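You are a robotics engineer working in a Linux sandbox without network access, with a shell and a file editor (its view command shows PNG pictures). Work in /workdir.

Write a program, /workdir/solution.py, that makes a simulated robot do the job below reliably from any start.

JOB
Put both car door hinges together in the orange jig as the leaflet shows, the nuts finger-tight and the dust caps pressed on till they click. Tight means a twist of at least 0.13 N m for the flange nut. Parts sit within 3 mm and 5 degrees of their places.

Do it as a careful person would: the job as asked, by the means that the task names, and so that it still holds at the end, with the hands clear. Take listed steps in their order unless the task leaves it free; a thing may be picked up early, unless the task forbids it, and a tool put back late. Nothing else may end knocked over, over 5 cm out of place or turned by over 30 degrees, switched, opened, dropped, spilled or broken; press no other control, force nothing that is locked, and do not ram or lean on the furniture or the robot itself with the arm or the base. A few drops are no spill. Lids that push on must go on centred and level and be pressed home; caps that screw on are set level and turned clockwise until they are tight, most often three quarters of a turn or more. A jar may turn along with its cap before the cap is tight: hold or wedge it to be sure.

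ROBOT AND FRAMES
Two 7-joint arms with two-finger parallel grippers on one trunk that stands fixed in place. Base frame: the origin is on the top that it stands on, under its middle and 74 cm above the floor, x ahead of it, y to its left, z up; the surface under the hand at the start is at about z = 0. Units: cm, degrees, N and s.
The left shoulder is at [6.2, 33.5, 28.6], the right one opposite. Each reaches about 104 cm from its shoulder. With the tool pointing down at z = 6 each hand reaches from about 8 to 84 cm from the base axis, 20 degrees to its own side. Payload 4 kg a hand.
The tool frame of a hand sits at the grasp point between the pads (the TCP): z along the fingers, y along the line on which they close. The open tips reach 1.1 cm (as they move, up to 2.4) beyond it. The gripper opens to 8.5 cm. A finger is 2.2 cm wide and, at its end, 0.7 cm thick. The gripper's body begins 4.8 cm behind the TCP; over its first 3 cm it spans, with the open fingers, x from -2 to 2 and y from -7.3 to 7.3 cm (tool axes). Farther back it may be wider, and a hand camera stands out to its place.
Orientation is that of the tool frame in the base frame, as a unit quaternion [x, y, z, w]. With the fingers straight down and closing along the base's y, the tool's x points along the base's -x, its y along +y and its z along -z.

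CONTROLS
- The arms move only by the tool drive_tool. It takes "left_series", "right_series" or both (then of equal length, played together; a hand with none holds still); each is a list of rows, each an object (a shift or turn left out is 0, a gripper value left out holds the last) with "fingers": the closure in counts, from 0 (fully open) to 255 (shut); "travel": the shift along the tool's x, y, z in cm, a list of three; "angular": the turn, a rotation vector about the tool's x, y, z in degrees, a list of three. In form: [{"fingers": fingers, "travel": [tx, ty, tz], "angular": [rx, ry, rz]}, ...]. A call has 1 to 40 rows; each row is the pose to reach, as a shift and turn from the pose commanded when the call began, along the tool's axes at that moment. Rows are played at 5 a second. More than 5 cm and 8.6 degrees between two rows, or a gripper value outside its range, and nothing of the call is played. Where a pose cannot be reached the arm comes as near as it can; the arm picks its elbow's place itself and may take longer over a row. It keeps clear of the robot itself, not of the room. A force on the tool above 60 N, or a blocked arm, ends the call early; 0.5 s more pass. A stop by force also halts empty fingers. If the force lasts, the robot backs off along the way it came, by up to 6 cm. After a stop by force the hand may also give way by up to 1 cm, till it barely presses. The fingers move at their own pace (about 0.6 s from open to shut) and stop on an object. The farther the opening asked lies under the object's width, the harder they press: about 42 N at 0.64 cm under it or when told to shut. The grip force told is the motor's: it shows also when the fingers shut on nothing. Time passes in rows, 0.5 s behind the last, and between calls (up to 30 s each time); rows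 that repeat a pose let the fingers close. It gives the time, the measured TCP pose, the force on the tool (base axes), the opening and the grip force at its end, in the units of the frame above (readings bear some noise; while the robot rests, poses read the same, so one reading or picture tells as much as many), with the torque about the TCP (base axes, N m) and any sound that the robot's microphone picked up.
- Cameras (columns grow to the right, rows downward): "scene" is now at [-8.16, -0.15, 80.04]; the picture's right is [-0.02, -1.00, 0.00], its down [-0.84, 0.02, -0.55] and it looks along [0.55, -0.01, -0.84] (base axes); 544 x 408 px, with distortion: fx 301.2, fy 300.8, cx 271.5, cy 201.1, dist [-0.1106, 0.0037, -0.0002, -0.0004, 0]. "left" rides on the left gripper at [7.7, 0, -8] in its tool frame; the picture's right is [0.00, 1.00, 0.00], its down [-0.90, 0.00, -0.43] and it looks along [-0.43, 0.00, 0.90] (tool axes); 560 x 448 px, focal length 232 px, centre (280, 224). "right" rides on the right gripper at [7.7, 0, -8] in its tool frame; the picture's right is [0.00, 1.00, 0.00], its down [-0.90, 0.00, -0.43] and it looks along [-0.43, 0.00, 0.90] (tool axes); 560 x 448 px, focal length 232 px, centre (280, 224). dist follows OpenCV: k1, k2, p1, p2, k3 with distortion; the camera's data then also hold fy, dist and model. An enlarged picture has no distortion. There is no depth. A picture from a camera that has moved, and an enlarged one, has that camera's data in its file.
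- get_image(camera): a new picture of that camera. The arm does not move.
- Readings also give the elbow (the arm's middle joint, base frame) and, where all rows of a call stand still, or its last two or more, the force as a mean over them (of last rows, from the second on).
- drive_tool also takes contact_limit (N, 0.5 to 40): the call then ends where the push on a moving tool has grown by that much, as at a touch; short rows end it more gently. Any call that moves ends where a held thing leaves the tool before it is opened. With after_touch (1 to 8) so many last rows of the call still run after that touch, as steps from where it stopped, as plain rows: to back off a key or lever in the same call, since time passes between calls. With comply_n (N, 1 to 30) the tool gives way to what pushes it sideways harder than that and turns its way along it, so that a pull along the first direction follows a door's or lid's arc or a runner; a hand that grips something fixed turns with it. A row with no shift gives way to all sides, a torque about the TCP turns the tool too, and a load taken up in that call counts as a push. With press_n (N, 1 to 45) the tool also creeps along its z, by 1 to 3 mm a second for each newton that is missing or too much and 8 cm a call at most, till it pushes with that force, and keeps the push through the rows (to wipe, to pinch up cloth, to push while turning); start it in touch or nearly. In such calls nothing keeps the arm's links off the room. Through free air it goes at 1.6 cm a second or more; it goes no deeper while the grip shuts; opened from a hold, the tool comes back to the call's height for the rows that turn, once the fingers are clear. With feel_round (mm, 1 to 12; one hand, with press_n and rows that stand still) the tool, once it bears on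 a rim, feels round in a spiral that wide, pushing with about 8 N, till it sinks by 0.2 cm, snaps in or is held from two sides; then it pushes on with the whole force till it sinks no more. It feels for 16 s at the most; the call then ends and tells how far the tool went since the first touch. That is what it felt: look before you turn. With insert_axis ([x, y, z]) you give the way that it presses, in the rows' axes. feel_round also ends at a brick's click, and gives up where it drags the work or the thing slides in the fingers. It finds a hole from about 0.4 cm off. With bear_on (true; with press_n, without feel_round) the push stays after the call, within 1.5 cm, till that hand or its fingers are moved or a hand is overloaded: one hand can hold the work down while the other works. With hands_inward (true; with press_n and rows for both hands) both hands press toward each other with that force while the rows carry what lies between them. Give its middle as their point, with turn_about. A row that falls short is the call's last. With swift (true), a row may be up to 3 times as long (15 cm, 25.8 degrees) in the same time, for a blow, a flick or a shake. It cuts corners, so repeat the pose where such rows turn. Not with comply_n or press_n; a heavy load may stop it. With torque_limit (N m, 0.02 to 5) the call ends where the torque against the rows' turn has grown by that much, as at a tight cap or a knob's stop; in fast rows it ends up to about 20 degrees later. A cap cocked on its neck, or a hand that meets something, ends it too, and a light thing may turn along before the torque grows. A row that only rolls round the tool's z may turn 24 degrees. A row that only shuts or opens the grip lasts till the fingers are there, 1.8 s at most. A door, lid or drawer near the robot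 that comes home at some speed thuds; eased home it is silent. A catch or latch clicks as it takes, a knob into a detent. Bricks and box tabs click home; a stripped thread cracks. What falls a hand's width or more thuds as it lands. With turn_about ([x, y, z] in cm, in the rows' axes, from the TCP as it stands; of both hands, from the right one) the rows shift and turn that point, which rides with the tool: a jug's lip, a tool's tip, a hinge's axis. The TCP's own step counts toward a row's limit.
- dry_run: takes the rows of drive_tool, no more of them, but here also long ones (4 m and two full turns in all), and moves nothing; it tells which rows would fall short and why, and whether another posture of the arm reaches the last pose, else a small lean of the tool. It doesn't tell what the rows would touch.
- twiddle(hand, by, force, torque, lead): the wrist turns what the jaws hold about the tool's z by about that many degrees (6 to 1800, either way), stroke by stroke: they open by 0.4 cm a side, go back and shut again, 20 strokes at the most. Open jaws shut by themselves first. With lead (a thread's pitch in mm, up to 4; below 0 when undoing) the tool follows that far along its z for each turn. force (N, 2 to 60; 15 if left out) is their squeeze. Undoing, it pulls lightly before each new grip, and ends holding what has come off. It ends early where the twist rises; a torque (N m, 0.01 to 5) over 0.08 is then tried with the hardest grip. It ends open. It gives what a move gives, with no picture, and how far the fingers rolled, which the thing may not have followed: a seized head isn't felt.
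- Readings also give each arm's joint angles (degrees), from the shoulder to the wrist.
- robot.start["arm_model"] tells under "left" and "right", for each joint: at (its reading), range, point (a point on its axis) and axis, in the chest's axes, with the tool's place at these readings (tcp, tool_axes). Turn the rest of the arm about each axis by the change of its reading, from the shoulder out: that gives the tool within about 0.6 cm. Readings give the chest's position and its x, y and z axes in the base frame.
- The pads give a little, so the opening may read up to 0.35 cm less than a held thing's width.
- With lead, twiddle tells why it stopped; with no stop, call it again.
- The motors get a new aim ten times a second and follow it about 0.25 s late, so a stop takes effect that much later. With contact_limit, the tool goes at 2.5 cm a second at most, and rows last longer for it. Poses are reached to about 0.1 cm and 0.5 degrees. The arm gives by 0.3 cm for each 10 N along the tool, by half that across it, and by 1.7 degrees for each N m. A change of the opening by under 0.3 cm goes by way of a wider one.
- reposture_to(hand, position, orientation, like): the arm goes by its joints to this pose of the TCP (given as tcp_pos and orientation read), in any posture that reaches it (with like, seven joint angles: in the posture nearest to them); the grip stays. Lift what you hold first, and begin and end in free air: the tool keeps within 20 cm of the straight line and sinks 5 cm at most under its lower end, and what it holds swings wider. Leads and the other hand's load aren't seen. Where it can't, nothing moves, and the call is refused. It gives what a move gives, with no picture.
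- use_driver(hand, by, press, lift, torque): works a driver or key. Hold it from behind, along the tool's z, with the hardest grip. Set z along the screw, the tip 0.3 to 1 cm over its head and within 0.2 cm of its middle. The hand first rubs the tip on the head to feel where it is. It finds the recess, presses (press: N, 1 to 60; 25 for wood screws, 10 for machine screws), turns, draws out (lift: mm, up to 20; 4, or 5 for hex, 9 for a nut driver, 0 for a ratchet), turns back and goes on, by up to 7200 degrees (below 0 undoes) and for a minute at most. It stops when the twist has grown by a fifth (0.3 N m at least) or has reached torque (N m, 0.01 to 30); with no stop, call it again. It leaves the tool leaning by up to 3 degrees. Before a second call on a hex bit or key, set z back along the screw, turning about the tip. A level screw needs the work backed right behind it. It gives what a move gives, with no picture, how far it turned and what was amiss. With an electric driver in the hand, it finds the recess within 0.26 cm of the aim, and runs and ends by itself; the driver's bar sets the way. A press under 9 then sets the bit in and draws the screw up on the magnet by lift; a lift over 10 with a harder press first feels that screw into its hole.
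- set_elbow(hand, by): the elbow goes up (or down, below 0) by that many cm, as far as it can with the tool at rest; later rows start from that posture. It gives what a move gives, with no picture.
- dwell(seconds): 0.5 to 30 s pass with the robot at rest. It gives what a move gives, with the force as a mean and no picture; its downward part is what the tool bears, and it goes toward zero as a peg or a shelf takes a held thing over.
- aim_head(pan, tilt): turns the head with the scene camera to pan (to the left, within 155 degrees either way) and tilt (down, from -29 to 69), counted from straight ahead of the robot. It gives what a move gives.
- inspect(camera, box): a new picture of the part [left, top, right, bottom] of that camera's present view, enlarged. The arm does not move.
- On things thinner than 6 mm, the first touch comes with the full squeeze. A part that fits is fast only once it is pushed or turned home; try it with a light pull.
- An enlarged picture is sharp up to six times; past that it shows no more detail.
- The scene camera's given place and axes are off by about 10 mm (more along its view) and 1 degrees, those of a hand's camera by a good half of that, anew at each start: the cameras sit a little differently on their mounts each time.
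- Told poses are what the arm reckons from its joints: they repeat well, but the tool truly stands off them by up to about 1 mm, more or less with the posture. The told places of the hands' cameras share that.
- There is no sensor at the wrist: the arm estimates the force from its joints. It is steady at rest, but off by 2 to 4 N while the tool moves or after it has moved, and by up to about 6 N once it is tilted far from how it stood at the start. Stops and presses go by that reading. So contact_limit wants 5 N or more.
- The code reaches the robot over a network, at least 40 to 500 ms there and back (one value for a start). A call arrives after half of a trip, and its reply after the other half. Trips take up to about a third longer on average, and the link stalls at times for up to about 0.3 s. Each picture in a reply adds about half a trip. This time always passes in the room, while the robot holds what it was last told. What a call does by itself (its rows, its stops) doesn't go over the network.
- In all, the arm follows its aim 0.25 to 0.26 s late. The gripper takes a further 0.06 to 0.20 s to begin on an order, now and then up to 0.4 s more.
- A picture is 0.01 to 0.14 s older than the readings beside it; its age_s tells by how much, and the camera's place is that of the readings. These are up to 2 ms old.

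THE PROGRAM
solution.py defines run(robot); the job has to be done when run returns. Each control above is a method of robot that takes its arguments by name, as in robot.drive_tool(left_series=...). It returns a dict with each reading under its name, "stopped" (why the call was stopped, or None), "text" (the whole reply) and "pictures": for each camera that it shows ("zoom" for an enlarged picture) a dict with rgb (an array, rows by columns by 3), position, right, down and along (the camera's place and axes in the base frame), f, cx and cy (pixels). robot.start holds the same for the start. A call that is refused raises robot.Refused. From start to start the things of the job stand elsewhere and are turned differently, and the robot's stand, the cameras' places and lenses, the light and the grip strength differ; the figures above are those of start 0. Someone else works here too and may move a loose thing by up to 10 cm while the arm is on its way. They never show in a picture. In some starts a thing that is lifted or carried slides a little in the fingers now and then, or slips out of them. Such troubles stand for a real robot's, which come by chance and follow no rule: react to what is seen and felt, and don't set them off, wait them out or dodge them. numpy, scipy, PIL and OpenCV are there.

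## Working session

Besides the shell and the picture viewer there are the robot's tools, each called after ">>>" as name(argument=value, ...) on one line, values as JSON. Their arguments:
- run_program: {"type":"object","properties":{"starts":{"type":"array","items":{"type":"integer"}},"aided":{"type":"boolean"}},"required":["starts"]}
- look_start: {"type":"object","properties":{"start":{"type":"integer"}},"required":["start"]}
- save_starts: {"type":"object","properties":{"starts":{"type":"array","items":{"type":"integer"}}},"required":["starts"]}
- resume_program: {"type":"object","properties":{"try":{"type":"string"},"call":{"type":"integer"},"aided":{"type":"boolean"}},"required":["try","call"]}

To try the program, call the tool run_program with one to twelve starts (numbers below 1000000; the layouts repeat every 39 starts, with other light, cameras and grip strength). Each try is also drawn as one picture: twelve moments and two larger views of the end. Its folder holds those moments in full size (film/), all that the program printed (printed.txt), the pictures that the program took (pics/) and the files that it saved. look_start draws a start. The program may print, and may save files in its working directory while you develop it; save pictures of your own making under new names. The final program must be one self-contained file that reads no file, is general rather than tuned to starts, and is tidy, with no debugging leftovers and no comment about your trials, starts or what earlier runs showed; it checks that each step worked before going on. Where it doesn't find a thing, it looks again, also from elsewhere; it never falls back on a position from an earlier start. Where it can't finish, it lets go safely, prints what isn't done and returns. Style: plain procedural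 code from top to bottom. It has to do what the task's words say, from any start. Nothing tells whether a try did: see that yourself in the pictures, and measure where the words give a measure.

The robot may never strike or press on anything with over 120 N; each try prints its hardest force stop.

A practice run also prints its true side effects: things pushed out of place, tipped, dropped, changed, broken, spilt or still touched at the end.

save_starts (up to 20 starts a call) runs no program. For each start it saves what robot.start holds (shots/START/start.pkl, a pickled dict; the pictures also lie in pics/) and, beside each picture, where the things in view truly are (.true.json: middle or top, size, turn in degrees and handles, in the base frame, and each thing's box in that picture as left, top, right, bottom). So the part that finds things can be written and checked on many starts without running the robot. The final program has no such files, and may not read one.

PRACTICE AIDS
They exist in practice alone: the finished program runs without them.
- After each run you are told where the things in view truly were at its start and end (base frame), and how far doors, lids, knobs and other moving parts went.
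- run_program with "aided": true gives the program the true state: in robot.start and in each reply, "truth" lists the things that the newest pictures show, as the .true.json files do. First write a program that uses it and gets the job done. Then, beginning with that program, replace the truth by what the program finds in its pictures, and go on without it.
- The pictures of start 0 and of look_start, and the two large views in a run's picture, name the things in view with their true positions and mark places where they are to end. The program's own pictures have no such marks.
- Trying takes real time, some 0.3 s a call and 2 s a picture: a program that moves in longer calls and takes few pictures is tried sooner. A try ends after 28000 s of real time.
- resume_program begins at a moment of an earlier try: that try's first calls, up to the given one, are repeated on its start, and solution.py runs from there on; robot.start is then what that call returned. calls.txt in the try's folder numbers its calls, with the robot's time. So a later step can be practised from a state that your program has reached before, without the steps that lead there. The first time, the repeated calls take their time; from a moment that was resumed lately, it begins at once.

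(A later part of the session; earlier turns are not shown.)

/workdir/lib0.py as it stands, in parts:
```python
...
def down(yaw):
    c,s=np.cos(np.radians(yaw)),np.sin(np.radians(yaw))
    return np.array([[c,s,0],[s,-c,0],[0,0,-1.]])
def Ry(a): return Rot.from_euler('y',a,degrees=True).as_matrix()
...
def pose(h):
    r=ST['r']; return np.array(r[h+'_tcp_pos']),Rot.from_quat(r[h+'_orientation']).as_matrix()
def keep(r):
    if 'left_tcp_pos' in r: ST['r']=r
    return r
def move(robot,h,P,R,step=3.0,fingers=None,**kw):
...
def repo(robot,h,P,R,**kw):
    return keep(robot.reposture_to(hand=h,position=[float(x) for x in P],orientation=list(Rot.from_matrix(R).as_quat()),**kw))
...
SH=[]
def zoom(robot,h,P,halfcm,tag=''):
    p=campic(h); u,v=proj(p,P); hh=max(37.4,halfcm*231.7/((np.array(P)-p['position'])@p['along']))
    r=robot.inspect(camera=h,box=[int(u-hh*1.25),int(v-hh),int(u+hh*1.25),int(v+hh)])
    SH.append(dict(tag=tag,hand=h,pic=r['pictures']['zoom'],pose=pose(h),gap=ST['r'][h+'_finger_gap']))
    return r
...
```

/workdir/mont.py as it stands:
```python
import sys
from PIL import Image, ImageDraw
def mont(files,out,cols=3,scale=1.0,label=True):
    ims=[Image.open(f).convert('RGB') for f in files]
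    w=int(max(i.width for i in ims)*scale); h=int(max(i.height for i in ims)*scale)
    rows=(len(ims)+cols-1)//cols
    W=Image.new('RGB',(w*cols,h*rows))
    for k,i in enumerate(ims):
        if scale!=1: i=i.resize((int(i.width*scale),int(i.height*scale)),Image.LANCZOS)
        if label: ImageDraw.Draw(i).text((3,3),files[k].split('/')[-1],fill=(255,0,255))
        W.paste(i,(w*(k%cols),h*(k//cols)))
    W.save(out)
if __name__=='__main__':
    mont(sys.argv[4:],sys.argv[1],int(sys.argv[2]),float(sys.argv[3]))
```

```bash
cd /workdir; cut -c1-420 runs/005_start7/printed.txt | head -40; ls runs/005_start7 runs/005_start7/pics; python3 mont.py /tmp/m.png 2 1.4 $(ls runs/005_start7/pics/*right.png | tail -4)
```

```text
clock: 6.9
left_tcp_pos: [35.03, 39.98, 35.01]
left_orientation: [0.002, 1.0, 0.0, -0.002]
left_force: [1.0, 0.7, 0.8]
left_ft_torque: [-0.14, 0.13, -0.22]
left_finger_gap: 8.52
left_grasp_force: 0.1
left_joint angles: [-80.0, 35.6, -110.4, 98.7, 33.1, 94.7, 148.6]
left_elbow: [8.79, 56.9, 63.1]
right_tcp_pos: [26.93, -1.99, 14.02]
right_orientation: [0.001, 1.0, -0.001, -0.003]
right_force: [-0.8, 0.6, -0.1]
right_ft_torque: [-0.02, -0.16, -0.05]
right_finger_gap: 8.52
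right_grasp_force: 0.0
right_joint angles: [25.7, 28.1, -41.1, 113.1, 24.4, 47.9, 99.6]
right_elbow: [23.79, -25.2, 65.9]
right joints allow a turn about the tool's z of: [350.0, -120.0]
chest position: [-0.01, -0.01, 28.59]
chest axes: [[1.0, 0.0, 0.0], [0.0, 1.0, 0.0], [0.0, 0.0, 1.0]]
head pan, tilt: [5.1, 66.4] dict_keys(['stopped', 'text', 'clock', 'left_tcp_pos', 'left_orientation', 'left_force', 'left_ft_torque', 'left_finger_gap', 'left_grasp_force', 'left_joint angles', 'left_elbow', 'right_tcp_pos', 'right_orientation', 'right_force', 'right_ft_torque', 'right_finger_gap', 'right_grasp_force', 'right_joint angles', 'right_elbow', "right joints allow a turn about the tool's z of", 'chest pos
dict_keys(['stopped', 'text', 'taken', 'truth', 'pictures']) [19.35 -2.01 22.11] [ 0.0017  1.     -0.001 ]
[{'name': 'body leaf', 'centre': [33.0, -18.5, 2.2], 'size': [6.4, 4.3, 4.4], 'yaw': -113.0, 'tilt': 0, 'foot_top_z': [0.0, 4.4]}, {'name': 'blue dotted door leaf', 'centre': [41.2, 6.0, 2.0], 'size': [5.9, 6.1, 4.0], 'yaw': -151.0, 'tilt': 0, 'foot_top_z': [0.0, 4.0]}, {'name': 'flanged bush', 'centre': [36.4, 35.6, 2.0], 'size': [2.4, 2.3, 1.0], 'yaw': 102.0, 'tilt': 180, 'foot_top_z': [1.5, 2.6]}, {'name': 'flange
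{'stopped': None, 'text': 'right hand would fall short: row 1 (row 1: joint 4 at its end (1 is at the shoulder); short by 26.1 cm and 0.0 degrees; no clear posture reaches the last pose from here)', 'right hand would fall short': 'row 1 (row 1: joint 4 at its end (1 is at the shoulder); short by 26.1 cm and 0.0 degrees; no clear posture reaches the last pose from here)', 'truth': [{'name': 'body leaf', 'centre': [33.
{'stopped': None, 'text': 'every row is in reach', 'every row is in reach': '', 'truth': [{'name': 'body leaf', 'centre': [33.0, -18.5, 2.2], 'size': [6.4, 4.3, 4.4], 'yaw': -113.0, 'tilt': 0, 'foot_top_z': [0.0, 4.4]}, {'name': 'blue dotted door leaf', 'centre': [41.2, 6.0, 2.0], 'size': [5.9, 6.1, 4.0], 'yaw': -151.0, 'tilt': 0, 'foot_top_z': [0.0, 4.0]}, {'name': 'flanged bush', 'centre': [36.4, 35.6, 2.0], 'size'
40 7.24 0.1 8.5 [26.97, -1.97, 14.02] [0.002, 1.0, 0.0, -0.002]
80 5.84 0.0 9.5 [26.98, -1.97, 14.02] [0.002, 1.0, 0.0, -0.002]
120 4.52 0.0 10.5 [26.98, -1.97, 14.01] [0.002, 1.0, 0.0, -0.002]
160 3.2 0.1 11.6 [26.98, -1.97, 14.01] [0.002, 1.0, 0.0, -0.002]
200 1.8 0.0 12.8 [26.98, -1.97, 14.01] [0.002, 1.0, 0.0, -0.002]
220 1.12 0.1 13.8 [26.98, -1.97, 14.01] [0.002, 1.0, 0.0, -0.002]
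230 0.76 0.2 15.1 [26.98, -1.97, 14.02] [0.002, 1.0, 0.0, -0.002]
240 0.56 0.0 16.4 [26.97, -1.97, 14.01] [0.002, 1.0, 0.0, -0.002]
255 0.0 30.6 17.4 [26.97, -1.97, 14.01] [0.002, 1.0, 0.0, -0.002]
0 8.52 0.0 19.1 [26.97, -1.97, 14.0] [0.001, 1.0, 0.0, -0.002]
23.061455965042114
runs/005_start7:
calls.txt
film
film.png
pics
printed.txt
sh.pkl
solution.py

runs/005_start7/pics:
000_left.json
000_left.png
000_right.json
000_right.png
000_scene.json
000_scene.png
005_right.json
005_right.png
011_right.json
011_right.png
015_right.json
015_right.png
021_right.json
021_right.png
```

View /tmp/m.png

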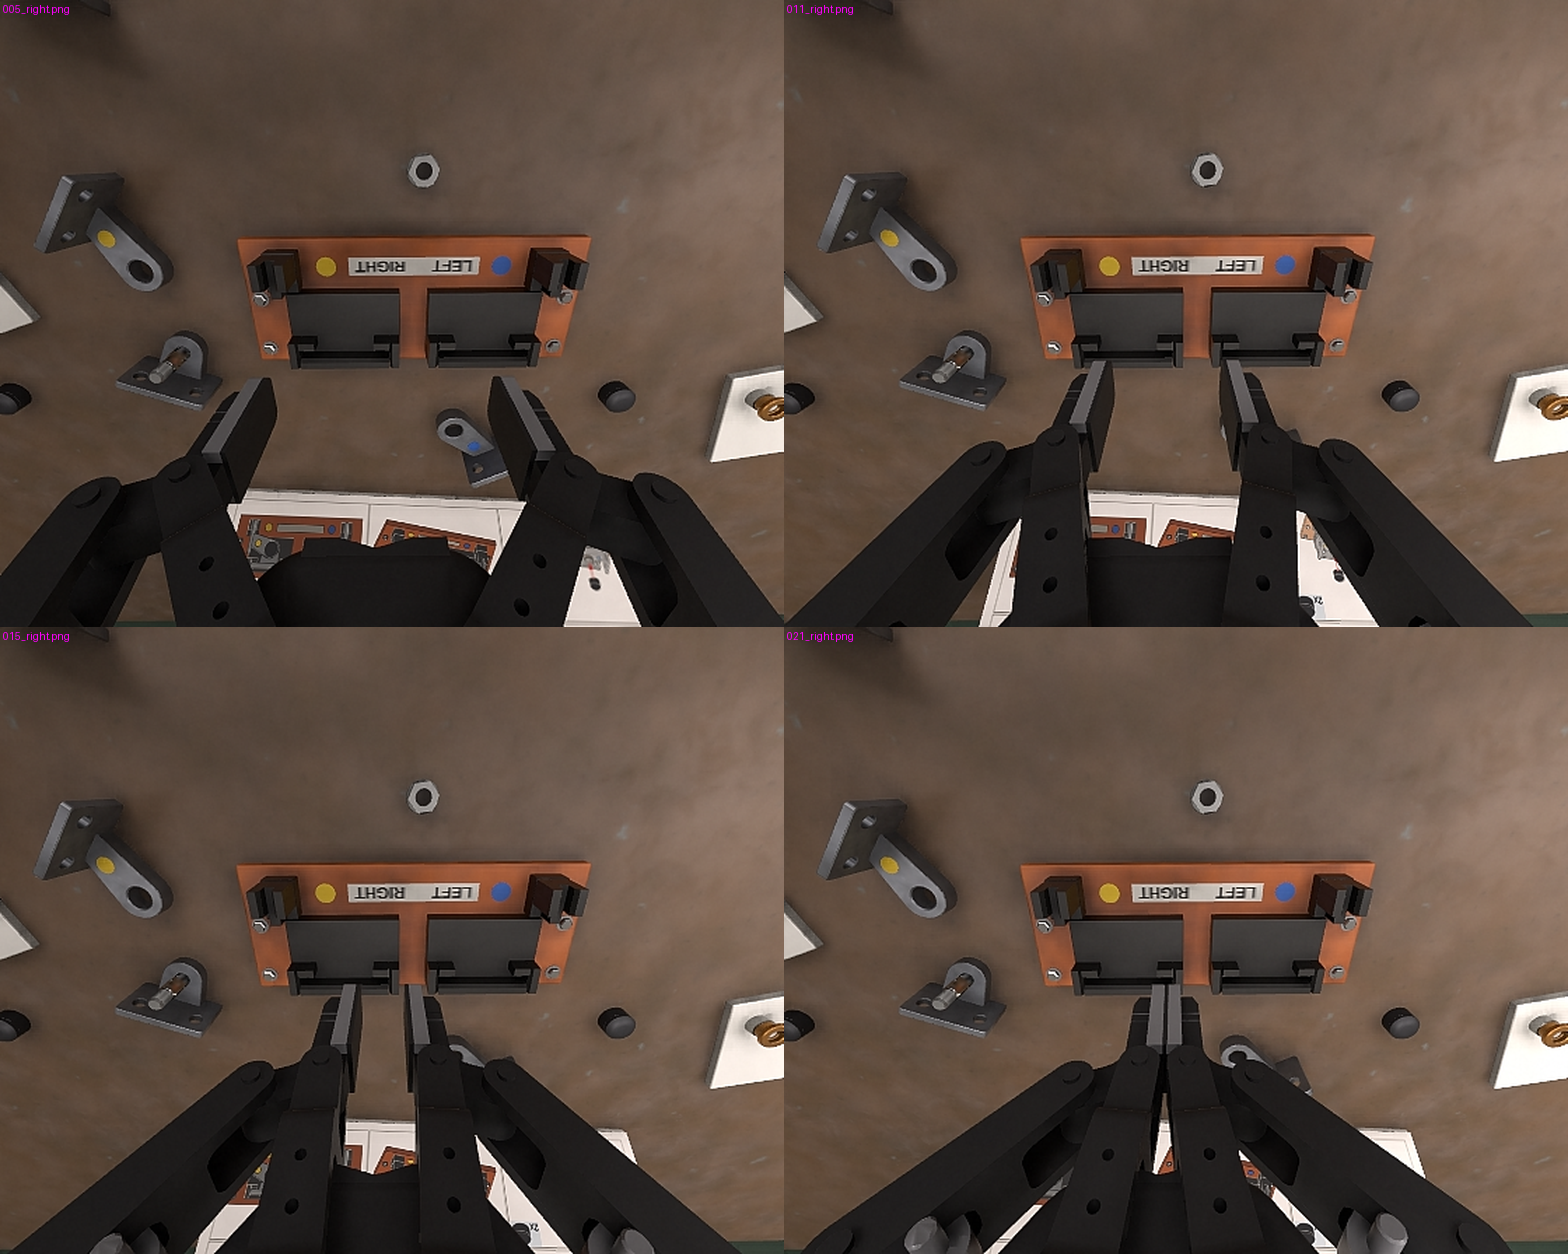

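```bash
cd /workdir; cat lib0.py > solution.py; cat >> solution.py <<'EOF'
def view(robot,h,T,yaw,tilt,at,shots,tag):
    R=down(yaw)@Ry(tilt)
    P=np.array(T,float)-R@np.array(at,float)
    p0,R0=pose(h)
    if np.linalg.norm(Rot.from_matrix(R0.T@R).as_rotvec(degrees=True))>70 or np.linalg.norm(P-p0)>20:
        move(robot,h,[p0[0],p0[1],max(p0[2],20)],R0)
        try: repo(robot,h,[P[0],P[1],max(P[2],20)],R)
        except robot.Refused as e:
            print('refused',tag,yaw,tilt,e); return
    r=move(robot,h,P,R)
    r=move(robot,h,P,R)
    print(tag,yaw,tilt,np.round(P,1),r[h+'_tcp_pos'],r['stopped'])
    for k,(Q,half) in enumerate(shots): zoom(robot,h,Q,half,f'{tag}_{yaw}_{tilt}_{k}')
def run(robot):
    keep(robot.start)
    r=repo(robot,'left',[35,50,35],down(180))
    h='right'
    J=[28.5,-0.5,2]
    sh=[(J,9.5),([28.5,4.5,2],4.8),([28.5,-5.5,2],4.8)]
    view(robot,h,J,180,0,[7,0,10],sh,'jig')
    view(robot,h,J,90,0,[4,0,10],sh[:1],'jig')
    view(robot,h,J,270,0,[4,0,10],sh[:1],'jig')
    view(robot,h,J,0,0,[1,0,10],sh,'jig')
    view(robot,h,J,0,40,[2,0,12],sh,'jig')
    view(robot,h,J,90,40,[2,0,16],sh,'jig')
    view(robot,h,J,270,40,[2,0,16],sh,'jig')
    view(robot,h,J,180,30,[2,0,12],sh,'jig')
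    B=[33,-18.5,2.2]; D=[23.4,-19.2,2]; N=[19.2,.5,.5]; C=[37.2,-34.9,.8]; U=[22.9,-33.7,2]; L=[24.6,-38.9,2]
    for tag,T,half in [('body',B,4),('door',D,4)]:
        view(robot,h,T,180,0,[7.7,0,8],[(T,half)],tag)
        for yaw in ([157,67,337] if tag=='body' else [139,49,319]):
            view(robot,h,T,yaw,45,[2,0,11],[(T,half)],tag)
    view(robot,h,C,180,0,[7.7,0,8],[(C,2)],'cap')
    view(robot,h,C,90,45,[2,0,11],[(C,2)],'cap')
    view(robot,h,[23.7,-36.3,2],180,0,[7.7,0,8],[(U,2),(L,2),([26.3,-35.5,1],7)],'bush')
    view(robot,h,[23.7,-36.3,2],0,45,[2,0,11],[(U,2),(L,2),([26.3,-35.5,1],7)],'bush')
    view(robot,h,N,0,0,[7.7,0,10],[(N,2)],'nut')
    view(robot,h,N,270,45,[2,0,13],[(N,2)],'nut')
    pickle.dump(SH,open('sh.pkl','wb'))
EOF
python3 -c "
from lib0 import *
R=down(0)@Ry(40); print(R)"
```

```text
[[ 0.76604444  0.          0.64278761]
 [ 0.         -1.          0.        ]
 [ 0.64278761  0.         -0.76604444]]
```

>>> run_program(starts=[7])

```text
start 7: the program crashed; ended at 9 s after 6 calls; force stops 0; side effects: none; picture: runs/006_start7/film.png
truly, at the start (base frame, cm): body leaf middle [33.0, -18.5, 2.2], turned -113.0 degrees; blue dotted door leaf middle [41.2, 6.0, 2.0], turned -151.0 degrees; flanged bush middle [36.4, 35.6, 2.0], turned 102.0 degrees; flanged bush middle [37.5, 30.3, 2.0], turned 102.0 degrees; body leaf middle [8.4, -19.1, 2.2], turned -109.0 degrees; yellow dotted door leaf middle [23.4, -19.2, 2.0], turned -131.0 degrees; flanged bush middle [22.9, -33.7, 2.0], turned 108.0 degrees; flanged bush middle [24.6, -38.9, 2.0], turned 108.0 degrees; flange nut middle [21.8, 44.2, 0.5], turned -146.0 degrees; dust cap middle [37.5, 18.1, 0.8], turned -128.0 degrees; flange nut middle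 [19.2, 0.5, 0.5], turned 7.0 degrees; dust cap middle [37.2, -34.9, 0.8], turned -127.0 degrees; leaflet middle [60.7, 2.0, 13.3], turned -94.0 degrees; peg board middle [39.6, 33.5, 1.1], turned -78.0 degrees; peg board middle [26.3, -35.5, 1.1], turned -72.0 degrees
truly, at the end (base frame, cm): body leaf middle [33.0, -18.5, 2.2], turned -113.0 degrees; blue dotted door leaf middle [41.2, 6.0, 2.0], turned -151.0 degrees; flanged bush middle [36.4, 35.6, 2.0], turned 102.0 degrees; flanged bush middle [37.5, 30.3, 2.0], turned 102.0 degrees; body leaf middle [8.4, -19.1, 2.2], turned -109.0 degrees; yellow dotted door leaf middle [23.4, -19.2, 2.0], turned -131.0 degrees; flanged bush middle [22.9, -33.7, 2.0], turned 108.0 degrees; flanged bush middle [24.6, -38.9, 2.0], turned 108.0 degrees; flange nut middle [21.8, 44.2, 0.5], turned -146.0 degrees; dust cap middle [37.5, 18.1, 0.8], turned -128.0 degrees; flange nut middle [19.2, 0.5, 0.5], turned 7.0 degrees; dust cap middle [37.2, -34.9, 0.8], turned -127.0 degrees; leaflet middle [60.7, 2.0, 13.3], turned -94.0 degrees; peg board middle [39.6, 33.5, 1.1], turned -78.0 degrees; peg board middle [26.3, -35.5, 1.1], turned -72.0 degrees
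jig 180 0 [35.5 -0.5 12. ] [35.62, -0.52, 12.04] None
Traceback (most recent call last):
  File "solution.py", line 62, in run
    view(robot,h,J,180,0,[7,0,10],sh,'jig')
    ~~~~^^^^^^^^^^^^^^^^^^^^^^^^^^^^^^^^^^^
  File "solution.py", line 55, in view
    for k,(Q,half) in enumerate(shots): zoom(robot,h,Q,half,f'{tag}_{yaw}_{tilt}_{k}')
                                        ~~~~^^^^^^^^^^^^^^^^^^^^^^^^^^^^^^^^^^^^^^^^^^
  File "solution.py", line 36, in zoom
    r=robot.inspect(camera=h,box=[int(u-hh*1.25),int(v-hh),int(u+hh*1.25),int(v+hh)])
Refused: -10 is not a number from 0 to 448
```

```bash
cd /workdir; python3 - <<'EOF'
for fn in ['lib0.py','solution.py']:
    s=open(fn).read()
    s=s.replace("    r=robot.inspect(camera=h,box=[int(u-hh*1.25)","    hh=min(hh,223); u=np.clip(u,hh*1.25,560-hh*1.25); v=np.clip(v,hh,448-hh)\n    r=robot.inspect(camera=h,box=[int(u-hh*1.25)")
    s=s.replace("    r=move(robot,h,P,R)\n    r=move(robot,h,P,R)\n","    r=move(robot,h,P,R)\n    r=keep(robot.dwell(seconds=1))\n")
    open(fn,'w').write(s)
EOF
```

```text
(no output)
```

>>> run_program(starts=[7], aided=true)

```text
start 7: the program ran to its end; ended at 190 s after 108 calls; force stops 0; side effects: none; picture: runs/007_start7/film.png
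truly, at the start (base frame, cm): body leaf middle [33.0, -18.5, 2.2], turned -113.0 degrees; blue dotted door leaf middle [41.2, 6.0, 2.0], turned -151.0 degrees; flanged bush middle [36.4, 35.6, 2.0], turned 102.0 degrees; flanged bush middle [37.5, 30.3, 2.0], turned 102.0 degrees; body leaf middle [8.4, -19.1, 2.2], turned -109.0 degrees; yellow dotted door leaf middle [23.4, -19.2, 2.0], turned -131.0 degrees; flanged bush middle [22.9, -33.7, 2.0], turned 108.0 degrees; flanged bush middle [24.6, -38.9, 2.0], turned 108.0 degrees; flange nut middle [21.8, 44.2, 0.5], turned -146.0 degrees; dust cap middle [37.5, 18.1, 0.8], turned -128.0 degrees; flange nut middle [19.2, 0.5, 0.5], turned 7.0 degrees; dust cap middle [37.2, -34.9, 0.8], turned -127.0 degrees; leaflet middle [60.7, 2.0, 13.3], turned -94.0 degrees; peg board middle [39.6, 33.5, 1.1], turned -78.0 degrees; peg board middle [26.3, -35.5, 1.1], turned -72.0 degrees
truly, at the end (base frame, cm): body leaf middle [33.0, -18.5, 2.2], turned -113.0 degrees; blue dotted door leaf middle [41.2, 6.0, 2.0], turned -151.0 degrees; flanged bush middle [36.4, 35.6, 2.0], turned 102.0 degrees; flanged bush middle [37.5, 30.3, 2.0], turned 102.0 degrees; body leaf middle [8.4, -19.1, 2.2], turned -109.0 degrees; yellow dotted door leaf middle [23.4, -19.2, 2.0], turned -131.0 degrees; flanged bush middle [24.6, -38.9, 2.0], turned 108.0 degrees; flange nut middle [21.8, 44.2, 0.5], turned -146.0 degrees; dust cap middle [37.5, 18.1, 0.8], turned -128.0 degrees; flange nut middle [19.2, 0.5, 0.5], turned 7.0 degrees; dust cap middle [37.2, -34.9, 0.8], turned -127.0 degrees; peg board middle [39.6, 33.5, 1.1], turned -78.0 degrees; peg board middle [26.3, -35.5, 1.1], turned -72.0 degrees
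jig 180 0 [35.5 -0.5 12. ] [35.51, -0.56, 11.97] None
jig 90 0 [28.5 -4.5 12. ] [28.45, -4.48, 12.0] None
jig 270 0 [28.5  3.5 12. ] [28.51, 3.5, 12.04] None
jig 0 0 [27.5 -0.5 12. ] [27.44, -0.47, 12.03] None
jig 0 40 [19.3 -0.5  9.9] [19.68, -0.45, 9.97] None
jig 90 40 [ 28.5 -12.3  13. ] [28.5, -12.33, 12.95] None
jig 270 40 [28.5 11.3 13. ] [28.52, 11.34, 13.04] None
jig 180 30 [36.2 -0.5 11.4] [36.26, -0.5, 11.37] None
body 180 0 [ 40.7 -18.5  10.2] [40.71, -18.43, 10.17] None
body 157 45 [ 41.5 -22.1   8.6] [41.48, -22.15, 8.6] None
body 67 45 [ 29.4 -27.    8.6] [29.45, -26.97, 18.67] None
body 337 45 [ 24.5 -14.9   8.6] [24.52, -14.93, 8.6] None
door 180 0 [ 31.1 -19.2  10. ] [31.04, -19.16, 9.97] None
door 139 45 [ 30.3 -25.2   8.4] [30.34, -25.2, 8.4] None
refused door 49 45 it found no way there; nothing moved
door 319 45 [ 16.5 -13.2   8.4] [16.52, -13.19, 17.44] None
cap 180 0 [ 44.9 -34.9   8.8] [44.95, -34.91, 8.76] None
cap 90 45 [ 37.2 -44.1   7.2] [37.23, -44.02, 7.15] None
bush 180 0 [ 31.4 -36.3  10. ] [31.39, -36.25, 10.03] None
refused bush 0 45 it found no way there; nothing moved
nut 0 0 [11.5  0.5 10.5] [11.58, 0.44, 10.52] None
refused nut 270 45 it found no way there; nothing moved
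```

```bash
cd /workdir; cat > shm.py <<'EOF'
import sys,pickle,numpy as np
from PIL import Image, ImageDraw
def grid(ims,labels,out,cols=3,scale=1):
    ims=[Image.fromarray(i) for i in ims]
    w=int(max(i.width for i in ims)*scale); h=int(max(i.height for i in ims)*scale)
    W=Image.new('RGB',(w*cols,h*((len(ims)+cols-1)//cols)))
    for k,i in enumerate(ims):
        if scale!=1: i=i.resize((int(i.width*scale),int(i.height*scale)),Image.LANCZOS)
        ImageDraw.Draw(i).text((3,3),labels[k],fill=(255,0,255))
        W.paste(i,(w*(k%cols),h*(k//cols)))
    W.save(out)
def gam(a,g=0.7): return (255*(a/255.)**g).astype(np.uint8)
if __name__=='__main__':
    SH=pickle.load(open(sys.argv[1],'rb'))
    idx=[int(x) for x in sys.argv[4:]]
    if not idx:
        print([(i,s['tag']) for i,s in enumerate(SH)])
    else: grid([gam(SH[i]['pic']['rgb']) for i in idx],[f"{i} {SH[i]['tag']}" for i in idx],'/tmp/m.png',int(sys.argv[2]),float(sys.argv[3]))
EOF
python3 shm.py runs/007_start7/sh.pkl 3 1; python3 shm.py runs/007_start7/sh.pkl 3 1 0 1 2 8 9 10 12 15 18
```

```text
[(0, 'jig_180_0_0'), (1, 'jig_180_0_1'), (2, 'jig_180_0_2'), (3, 'jig_90_0_0'), (4, 'jig_270_0_0'), (5, 'jig_0_0_0'), (6, 'jig_0_0_1'), (7, 'jig_0_0_2'), (8, 'jig_0_40_0'), (9, 'jig_0_40_1'), (10, 'jig_0_40_2'), (11, 'jig_90_40_0'), (12, 'jig_90_40_1'), (13, 'jig_90_40_2'), (14, 'jig_270_40_0'), (15, 'jig_270_40_1'), (16, 'jig_270_40_2'), (17, 'jig_180_30_0'), (18, 'jig_180_30_1'), (19, 'jig_180_30_2'), (20, 'body_180_0_0'), (21, 'body_157_45_0'), (22, 'body_67_45_0'), (23, 'body_337_45_0'), (24, 'door_180_0_0'), (25, 'door_139_45_0'), (26, 'door_319_45_0'), (27, 'cap_180_0_0'), (28, 'cap_90_45_0'), (29, 'bush_180_0_0'), (30, 'bush_180_0_1'), (31, 'bush_180_0_2'), (32, 'nut_0_0_0')]
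```

View /tmp/m.png

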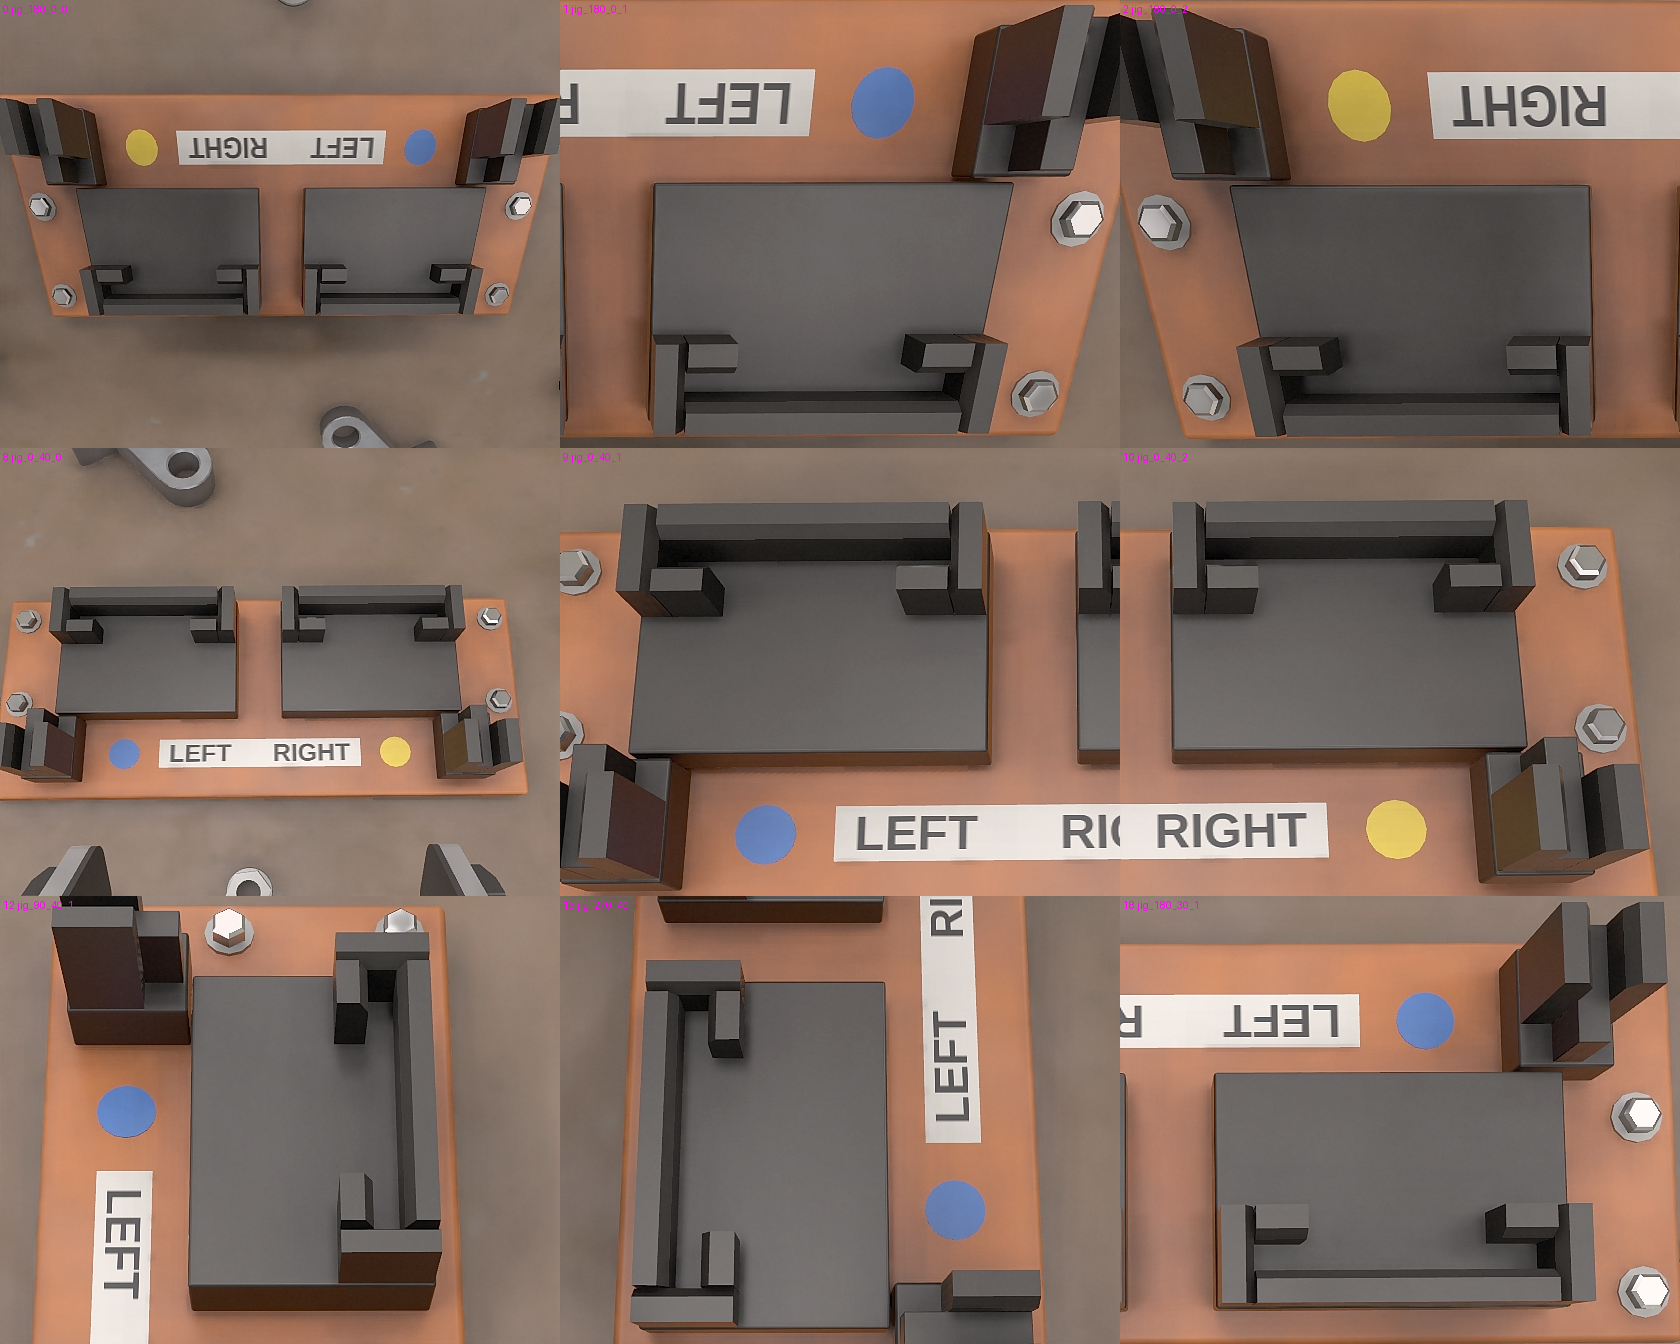

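```bash
cd /workdir; python3 shm.py runs/007_start7/sh.pkl 4 0.85 20 21 22 23 24 25 26 27 28 29 30 32
```

```text
(no output)
```

View /tmp/m.png

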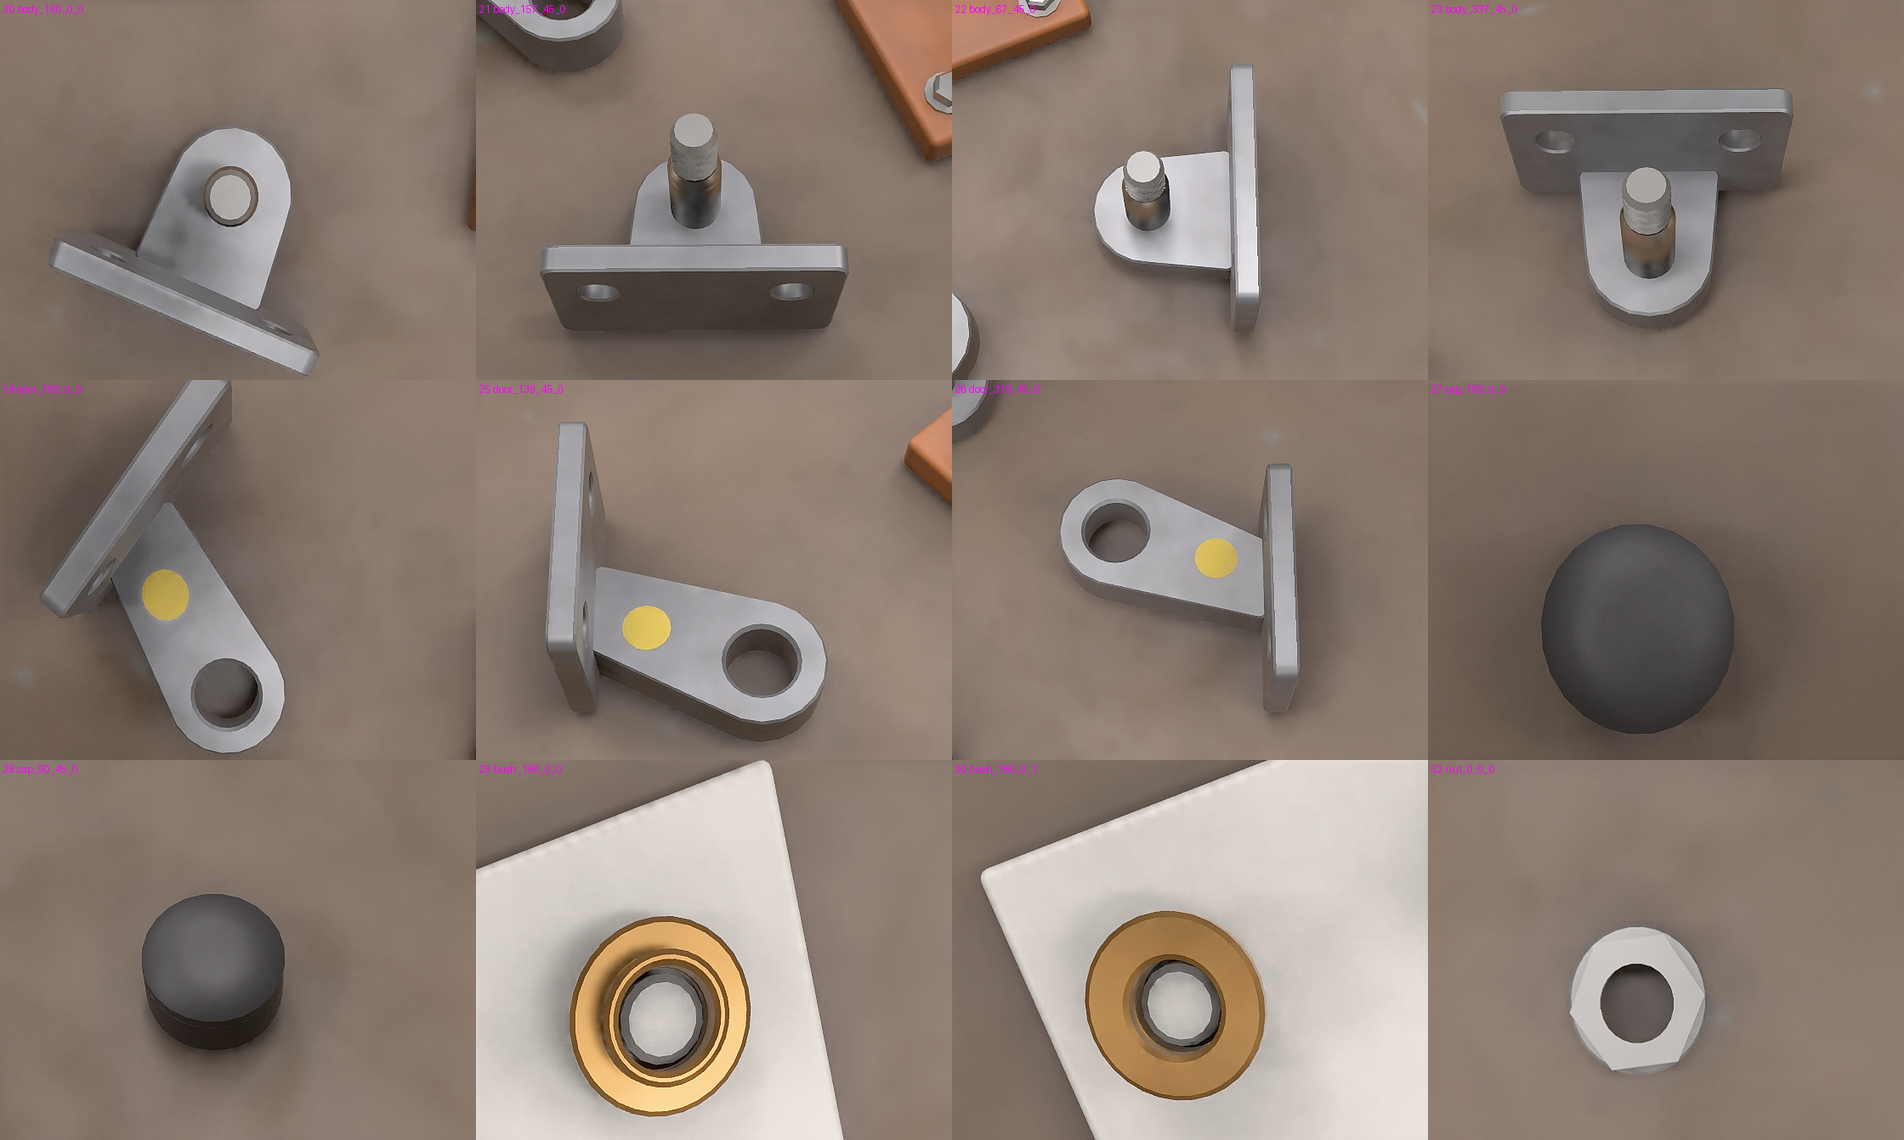

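```bash
cd /workdir; cat > calib0.py <<'EOF'
import pickle,numpy as np,cv2
from scipy.spatial.transform import Rotation as Rot
from scipy.optimize import least_squares
SH=pickle.load(open('runs/007_start7/sh.pkl','rb'))
def cam(p,x):
    R=np.array([p['right'],p['down'],p['along']]).T
    R=Rot.from_matrix(R).as_matrix()
    return p['position']+R@x[:3],R@Rot.from_rotvec(x[3:6],degrees=True).as_matrix(),p['f']*(1+(x[6] if len(x)>6 else 0)),p['cx'],p['cy']
def proj(c,P):
    d=(np.array(P)-c[0])@c[1]
    return np.stack([c[3]+c[2]*d[...,0]/d[...,2],c[4]+c[2]*d[...,1]/d[...,2]],-1)
if __name__=='__main__':
    obs=[]
    for i,s in enumerate(SH[:20]):
        hsv=cv2.cvtColor(s['pic']['rgb'],cv2.COLOR_RGB2HSV).astype(int)
        for k,(lo,hi) in enumerate([(100,125),(20,35)]):
            m=((hsv[...,0]>lo)&(hsv[...,0]<hi)&(hsv[...,1]>90)&(hsv[...,2]>90)).astype(np.uint8)
            n,l,st,ce=cv2.connectedComponentsWithStats(m)
            e=proj(cam(s['pic'],np.zeros(6)),[25.2,[3.5,-6.5][k],1])
            for j in range(1,n):
                a=st[j,4]; 
                if a>200 and a>0.72*st[j,2]*st[j,3] and st[j,0]>0 and st[j,1]>0 and st[j,0]+st[j,2]<560 and st[j,1]+st[j,3]<448 and np.linalg.norm(ce[j]-e)<s['pic']['f']*.15:
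                    obs.append((i,k,ce[j]))
    print(len(obs),[(o[0],o[1]) for o in obs])
    for off in (0,0.5):
      for nf in (6,7):
        def res(v):
            return np.concatenate([proj(cam(SH[i]['pic'],v[6:]),v[3*k:3*k+3])-(u+off) for i,k,u in obs])
        r=least_squares(res,np.r_[25.2,3.5,1,25.2,-6.5,1,np.zeros(nf)],loss='soft_l1')
        print(off,np.round(r.x,3),np.sqrt(np.mean(r.fun**2)))
    print(np.round(r.fun.reshape(-1,2),1).tolist())
    print([(s['pic']['f'],s['pic']['cx'],s['pic']['cy'],s['pic']['rgb'].shape) for s in SH[:4]])
EOF
python3 calib0.py
```

```text
28 [(0, 0), (0, 1), (1, 0), (2, 1), (3, 0), (3, 1), (4, 0), (4, 1), (5, 0), (5, 1), (6, 0), (7, 1), (8, 0), (8, 1), (9, 0), (10, 1), (11, 0), (11, 1), (12, 0), (13, 1), (14, 0), (14, 1), (15, 0), (16, 1), (17, 0), (17, 1), (18, 0), (19, 1)]
0 [25.481  6.171  1.032 25.438 -6.16   1.039  0.293 -0.232 -1.171 -0.173
  0.348  0.58 ] 0.40139922100654135
0 [ 2.5478e+01  6.1760e+00  1.0340e+00  2.5435e+01 -6.1650e+00  1.0410e+00
  2.9300e-01 -2.3500e-01 -1.1540e+00 -1.9000e-01  3.4800e-01  5.7900e-01
 -2.0000e-03] 0.39983816334389877
0.5 [25.483  6.17   1.035 25.438 -6.159  1.044  0.273 -0.246 -1.169 -0.169
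  0.358  0.591] 0.35358889460417686
0.5 [ 2.5480e+01  6.1760e+00  1.0370e+00  2.5435e+01 -6.1630e+00  1.0450e+00
  2.7300e-01 -2.5000e-01 -1.1510e+00 -1.8600e-01  3.5900e-01  5.9200e-01
 -2.0000e-03] 0.3520585654978618
[[-0.1, 0.4], [-0.1, 0.0], [-0.3, 0.6], [-0.2, -0.4], [0.8, -0.7], [0.7, 0.1], [-0.1, 0.0], [-0.0, 0.2], [-0.2, 0.2], [0.1, -0.1], [-0.4, 0.1], [0.5, -0.3], [-0.3, 0.4], [-0.4, 0.1], [-0.5, 0.6], [-0.8, 0.4], [0.1, 0.1], [0.3, -0.1], [0.4, 0.3], [0.7, -0.2], [0.4, -0.2], [0.2, -0.0], [0.4, -0.5], [0.2, -0.1], [-0.3, -0.2], [-0.2, -0.2], [-0.2, -0.3], [-0.3, -0.1]]
[(389.6, 279.2, 376.7, (448, 560, 3)), (772.2, 43.3, 557.3, (448, 560, 3)), (767.7, 510.3, 557.0, (448, 560, 3)), (420.2, 280.0, 328.3, (448, 560, 3))]
```

```bash
cd /workdir; cat > tri.py <<'EOF'
from calib0 import *
X=np.array([0.273,-0.246,-1.169,-0.169,0.358,0.591])
off={0:(0,0),1:(560,0),2:(1120,0),8:(0,448),9:(560,448),10:(1120,448),12:(0,896),15:(560,896),18:(1120,896)}
def tri(obs,SH=SH):
    A=np.zeros((3,3));b=np.zeros(3)
    for i,u,v in obs:
        c=cam(SH[i]['pic'],X); d=c[1]@np.array([(u-c[3])/c[2],(v-c[4])/c[2],1]); d/=np.linalg.norm(d)
        M=np.eye(3)-np.outer(d,d);A+=M;b+=M@c[0]
    P=np.linalg.solve(A,b)
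    return P,max(np.linalg.norm(proj(cam(SH[i]['pic'],X),P)-[u,v]) for i,u,v in obs)
def onz(i,u,v,z):
    c=cam(SH[i]['pic'],X); d=c[1]@np.array([(u-c[3])/c[2],(v-c[4])/c[2],1]); return c[0]+d*(z-c[0][2])/d[2]
b=np.array([25.483,6.17,0]);y=np.array([25.438,-6.159,0]); O=(b+y)/2; ex=(y-b)/np.linalg.norm(y-b); ey=np.cross([0,0,1],ex)
def J(P): return np.round([(P-O)@ex,(P-O)@ey,P[2]],2)
if __name__=='__main__':
  pts={'nest inner front':[(9,989,750),(18,1215,1074),(1,654,183),(12,191,1284),(15,885,983)],
  'nest outer front':[(9,630,754),(18,1561,1073),(1,1012,183),(12,194,977)],
  'outer wall back outer':[(9,624,505),(12,429,933),(18,1595,1300)],
  'outer wall back inner':[(9,649,505),(12,429,953),(18,1563,1300)],
  'outer wall front outer':[(9,618,591),(12,336,933),(18,1592,1204)],
  'outer wall front inner':[(9,641,591),(12,336,953),(18,1561,1204)],
  'inner wall back':[(9,982,503),(15,647,961),(12,441,1252)],
  'inner wall front':[(9,982,589),(15,741,961),(12,342,1252)],
  'lip front tip':[(9,702,591),(12,336,1004),(18,1505,1205)],
  'lip back tip':[(9,704,569),(12,360,1004),(18,1505,1228)],
  'back wall back':[(9,658,504),(12,429,961),(18,1560,1302)],
  'back wall front':[(9,657,526),(12,407,961),(18,1560,1278)],
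  'fork inner top front out':[(9,605,866),(12,53,927),(18,1564,903)],
  'fork inner top back out':[(9,612,777),(12,133,927),(18,1564,984)],
  'fork inner top back in':[(12,133,907),(18,1590,984),(1,1069,115)],
  'fork base back inner':[(9,671,759),(12,190,1009),(18,1516,1069)],
  'fork base front inner':[(9,665,878),(12,68,1010),(18,1514,957)],
  'stop top':[(9,581,745),(12,180,912),(18,1610,1062)],
  'label corner back':[(9,835,806),(18,1360,1046),(12,152,1172),(15,926,1142)],
  'label corner front':[(9,835,861),(18,1360,994),(12,97,1172),(15,981,1142)],
  'bolt':[(18,1642,1113),(12,229,924),(1,1087,215)],
  'bolt2':[(18,1647,1291),(1,1039,393),(12,401,921)],
  }
  for k,o in pts.items():
    P,e=tri([(i,u-off[i][0],v-off[i][1]) for i,u,v in o]); print(k,J(P),round(e,1))
  for k,(i,u,v,z) in {'plate BR':(10,1612,529,1),'plate FR':(8,527,793,1),'plate BL':(8,13,602,1),'fork outer':(18,1666,982,5.4),'fork outer2':(18,1638,982,5.4),'fork floor':(18,1607,985,3.9)}.items():
    print(k,J(onz(i,u-off[i][0],v-off[i][1],z)))
  # parts
  o2={20:(0,0),21:(476,0),22:(952,0),23:(1428,0),24:(0,380),25:(476,380),26:(952,380),27:(1428,380),28:(0,760),29:(476,760),30:(952,760),32:(1428,760)}
  def T(o): return tri([(i,(u-o2[i][0])/.85,(v-o2[i][1])/.85) for i,u,v in o])
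  for k,o in {'pin top':[(20,230,197),(21,693,130),(22,1143,166),(23,1646,182)],
    'plate A':[(21,545,247),(23,1788,109),(22,1232,292),(20,60,238)],
    'plate A2':[(21,545,265),(23,1788,90),(22,1258,292),(20,50,262)],
    'plate B':[(21,845,246),(23,1505,110),(22,1232,68),(20,318,352)],
    'lug root A':[(23,1717,172),(22,1229,268),(20,138,252)],
    'lug root B':[(23,1581,172),(22,1229,152),(20,259,308)],
    'lug tip':[(23,1651,314),(22,1095,212),(20,255,133)],
    'hole A':[(23,1740,140),(20,118,254)],
    'dot':[(24,165,594),(25,646,627),(26,1216,558)],
    'bore':[(24,227,693),(25,762,660),(26,1116,532)],
    'dplate':[(25,586,424),(26,1274,673)],
    'dplate2':[(25,573,652),(26,1268,466),(24,68,612)],
    'darm root':[(25,597,568),(26,1263,617),(24,171,503)],
    'darm root2':[(25,594,651),(26,1263,540),(24,112,578)],
    }.items():
    P,e=T(o); print(k,np.round(P,2),round(e,1))
EOF
python3 tri.py
```

```text
nest inner front [-1.01  1.63  2.19] 2.8
nest outer front [-8.9   1.62  2.17] 0.8
outer wall back outer [-8.87  6.89  3.52] 0.4
outer wall back inner [-8.25  6.86  3.58] 4.3
outer wall front outer [-8.85  4.85  3.53] 1.7
outer wall front inner [-8.27  4.83  3.56] 3.5
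inner wall back [-1.05  6.88  3.5 ] 1.0
inner wall front [-1.05  4.84  3.5 ] 1.2
lip front tip [-7.04  4.84  3.49] 1.6
lip back tip [-7.02  5.35  3.52] 0.9
back wall back [-8.13  6.9   3.52] 1.6
back wall front [-8.15  6.4   3.48] 1.1
fork inner top front out [-8.13 -1.26  4.41] 3.4
fork inner top back out [-8.07  0.47  4.48] 2.1
fork inner top back in [-8.54  0.49  4.55] 0.9
fork base back inner [-7.93  1.52  2.22] 3.4
fork base front inner [-7.92 -1.17  2.18] 5.1
stop top [-9.55  1.53  3.2 ] 10.1
label corner back [-4.56  0.65  1.07] 1.3
label corner front [-4.56 -0.64  1.06] 1.6
bolt [-11.21   2.34   1.3 ] 3.0
bolt2 [-11.06   6.53   1.47] 3.1
plate BR [12.06  7.64  1.  ]
plate FR [12.   -1.93  1.  ]
plate BL [-12.04   7.67   1.  ]
fork outer [-9.62  0.81  5.4 ]
fork outer2 [-9.08  0.81  5.4 ]
fork floor [-9.2   0.27  3.9 ]
pin top [ 32.47 -18.28   4.55] 3.0
plate A [ 33.27 -21.85   3.74] 7.2
plate A2 [ 33.73 -22.06   3.81] 4.1
plate B [ 35.68 -16.35   3.66] 3.2
lug root A [ 33.74 -20.57   1.22] 1.2
lug root B [ 35.07 -17.61   1.18] 1.9
lug tip [ 31.14 -17.72   1.05] 2.4
hole A [ 33.64 -20.92   2.57] 5.5
dot [ 23.28 -20.53   1.64] 2.1
bore [ 25.54 -19.1    1.53] 2.4
dplate [ 19.77 -19.05   4.01] 1.4
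dplate2 [ 23.6  -22.44   3.8 ] 7.7
darm root [ 21.39 -20.37   1.52] 3.8
darm root2 [ 22.92 -21.76   1.52] 2.1
```

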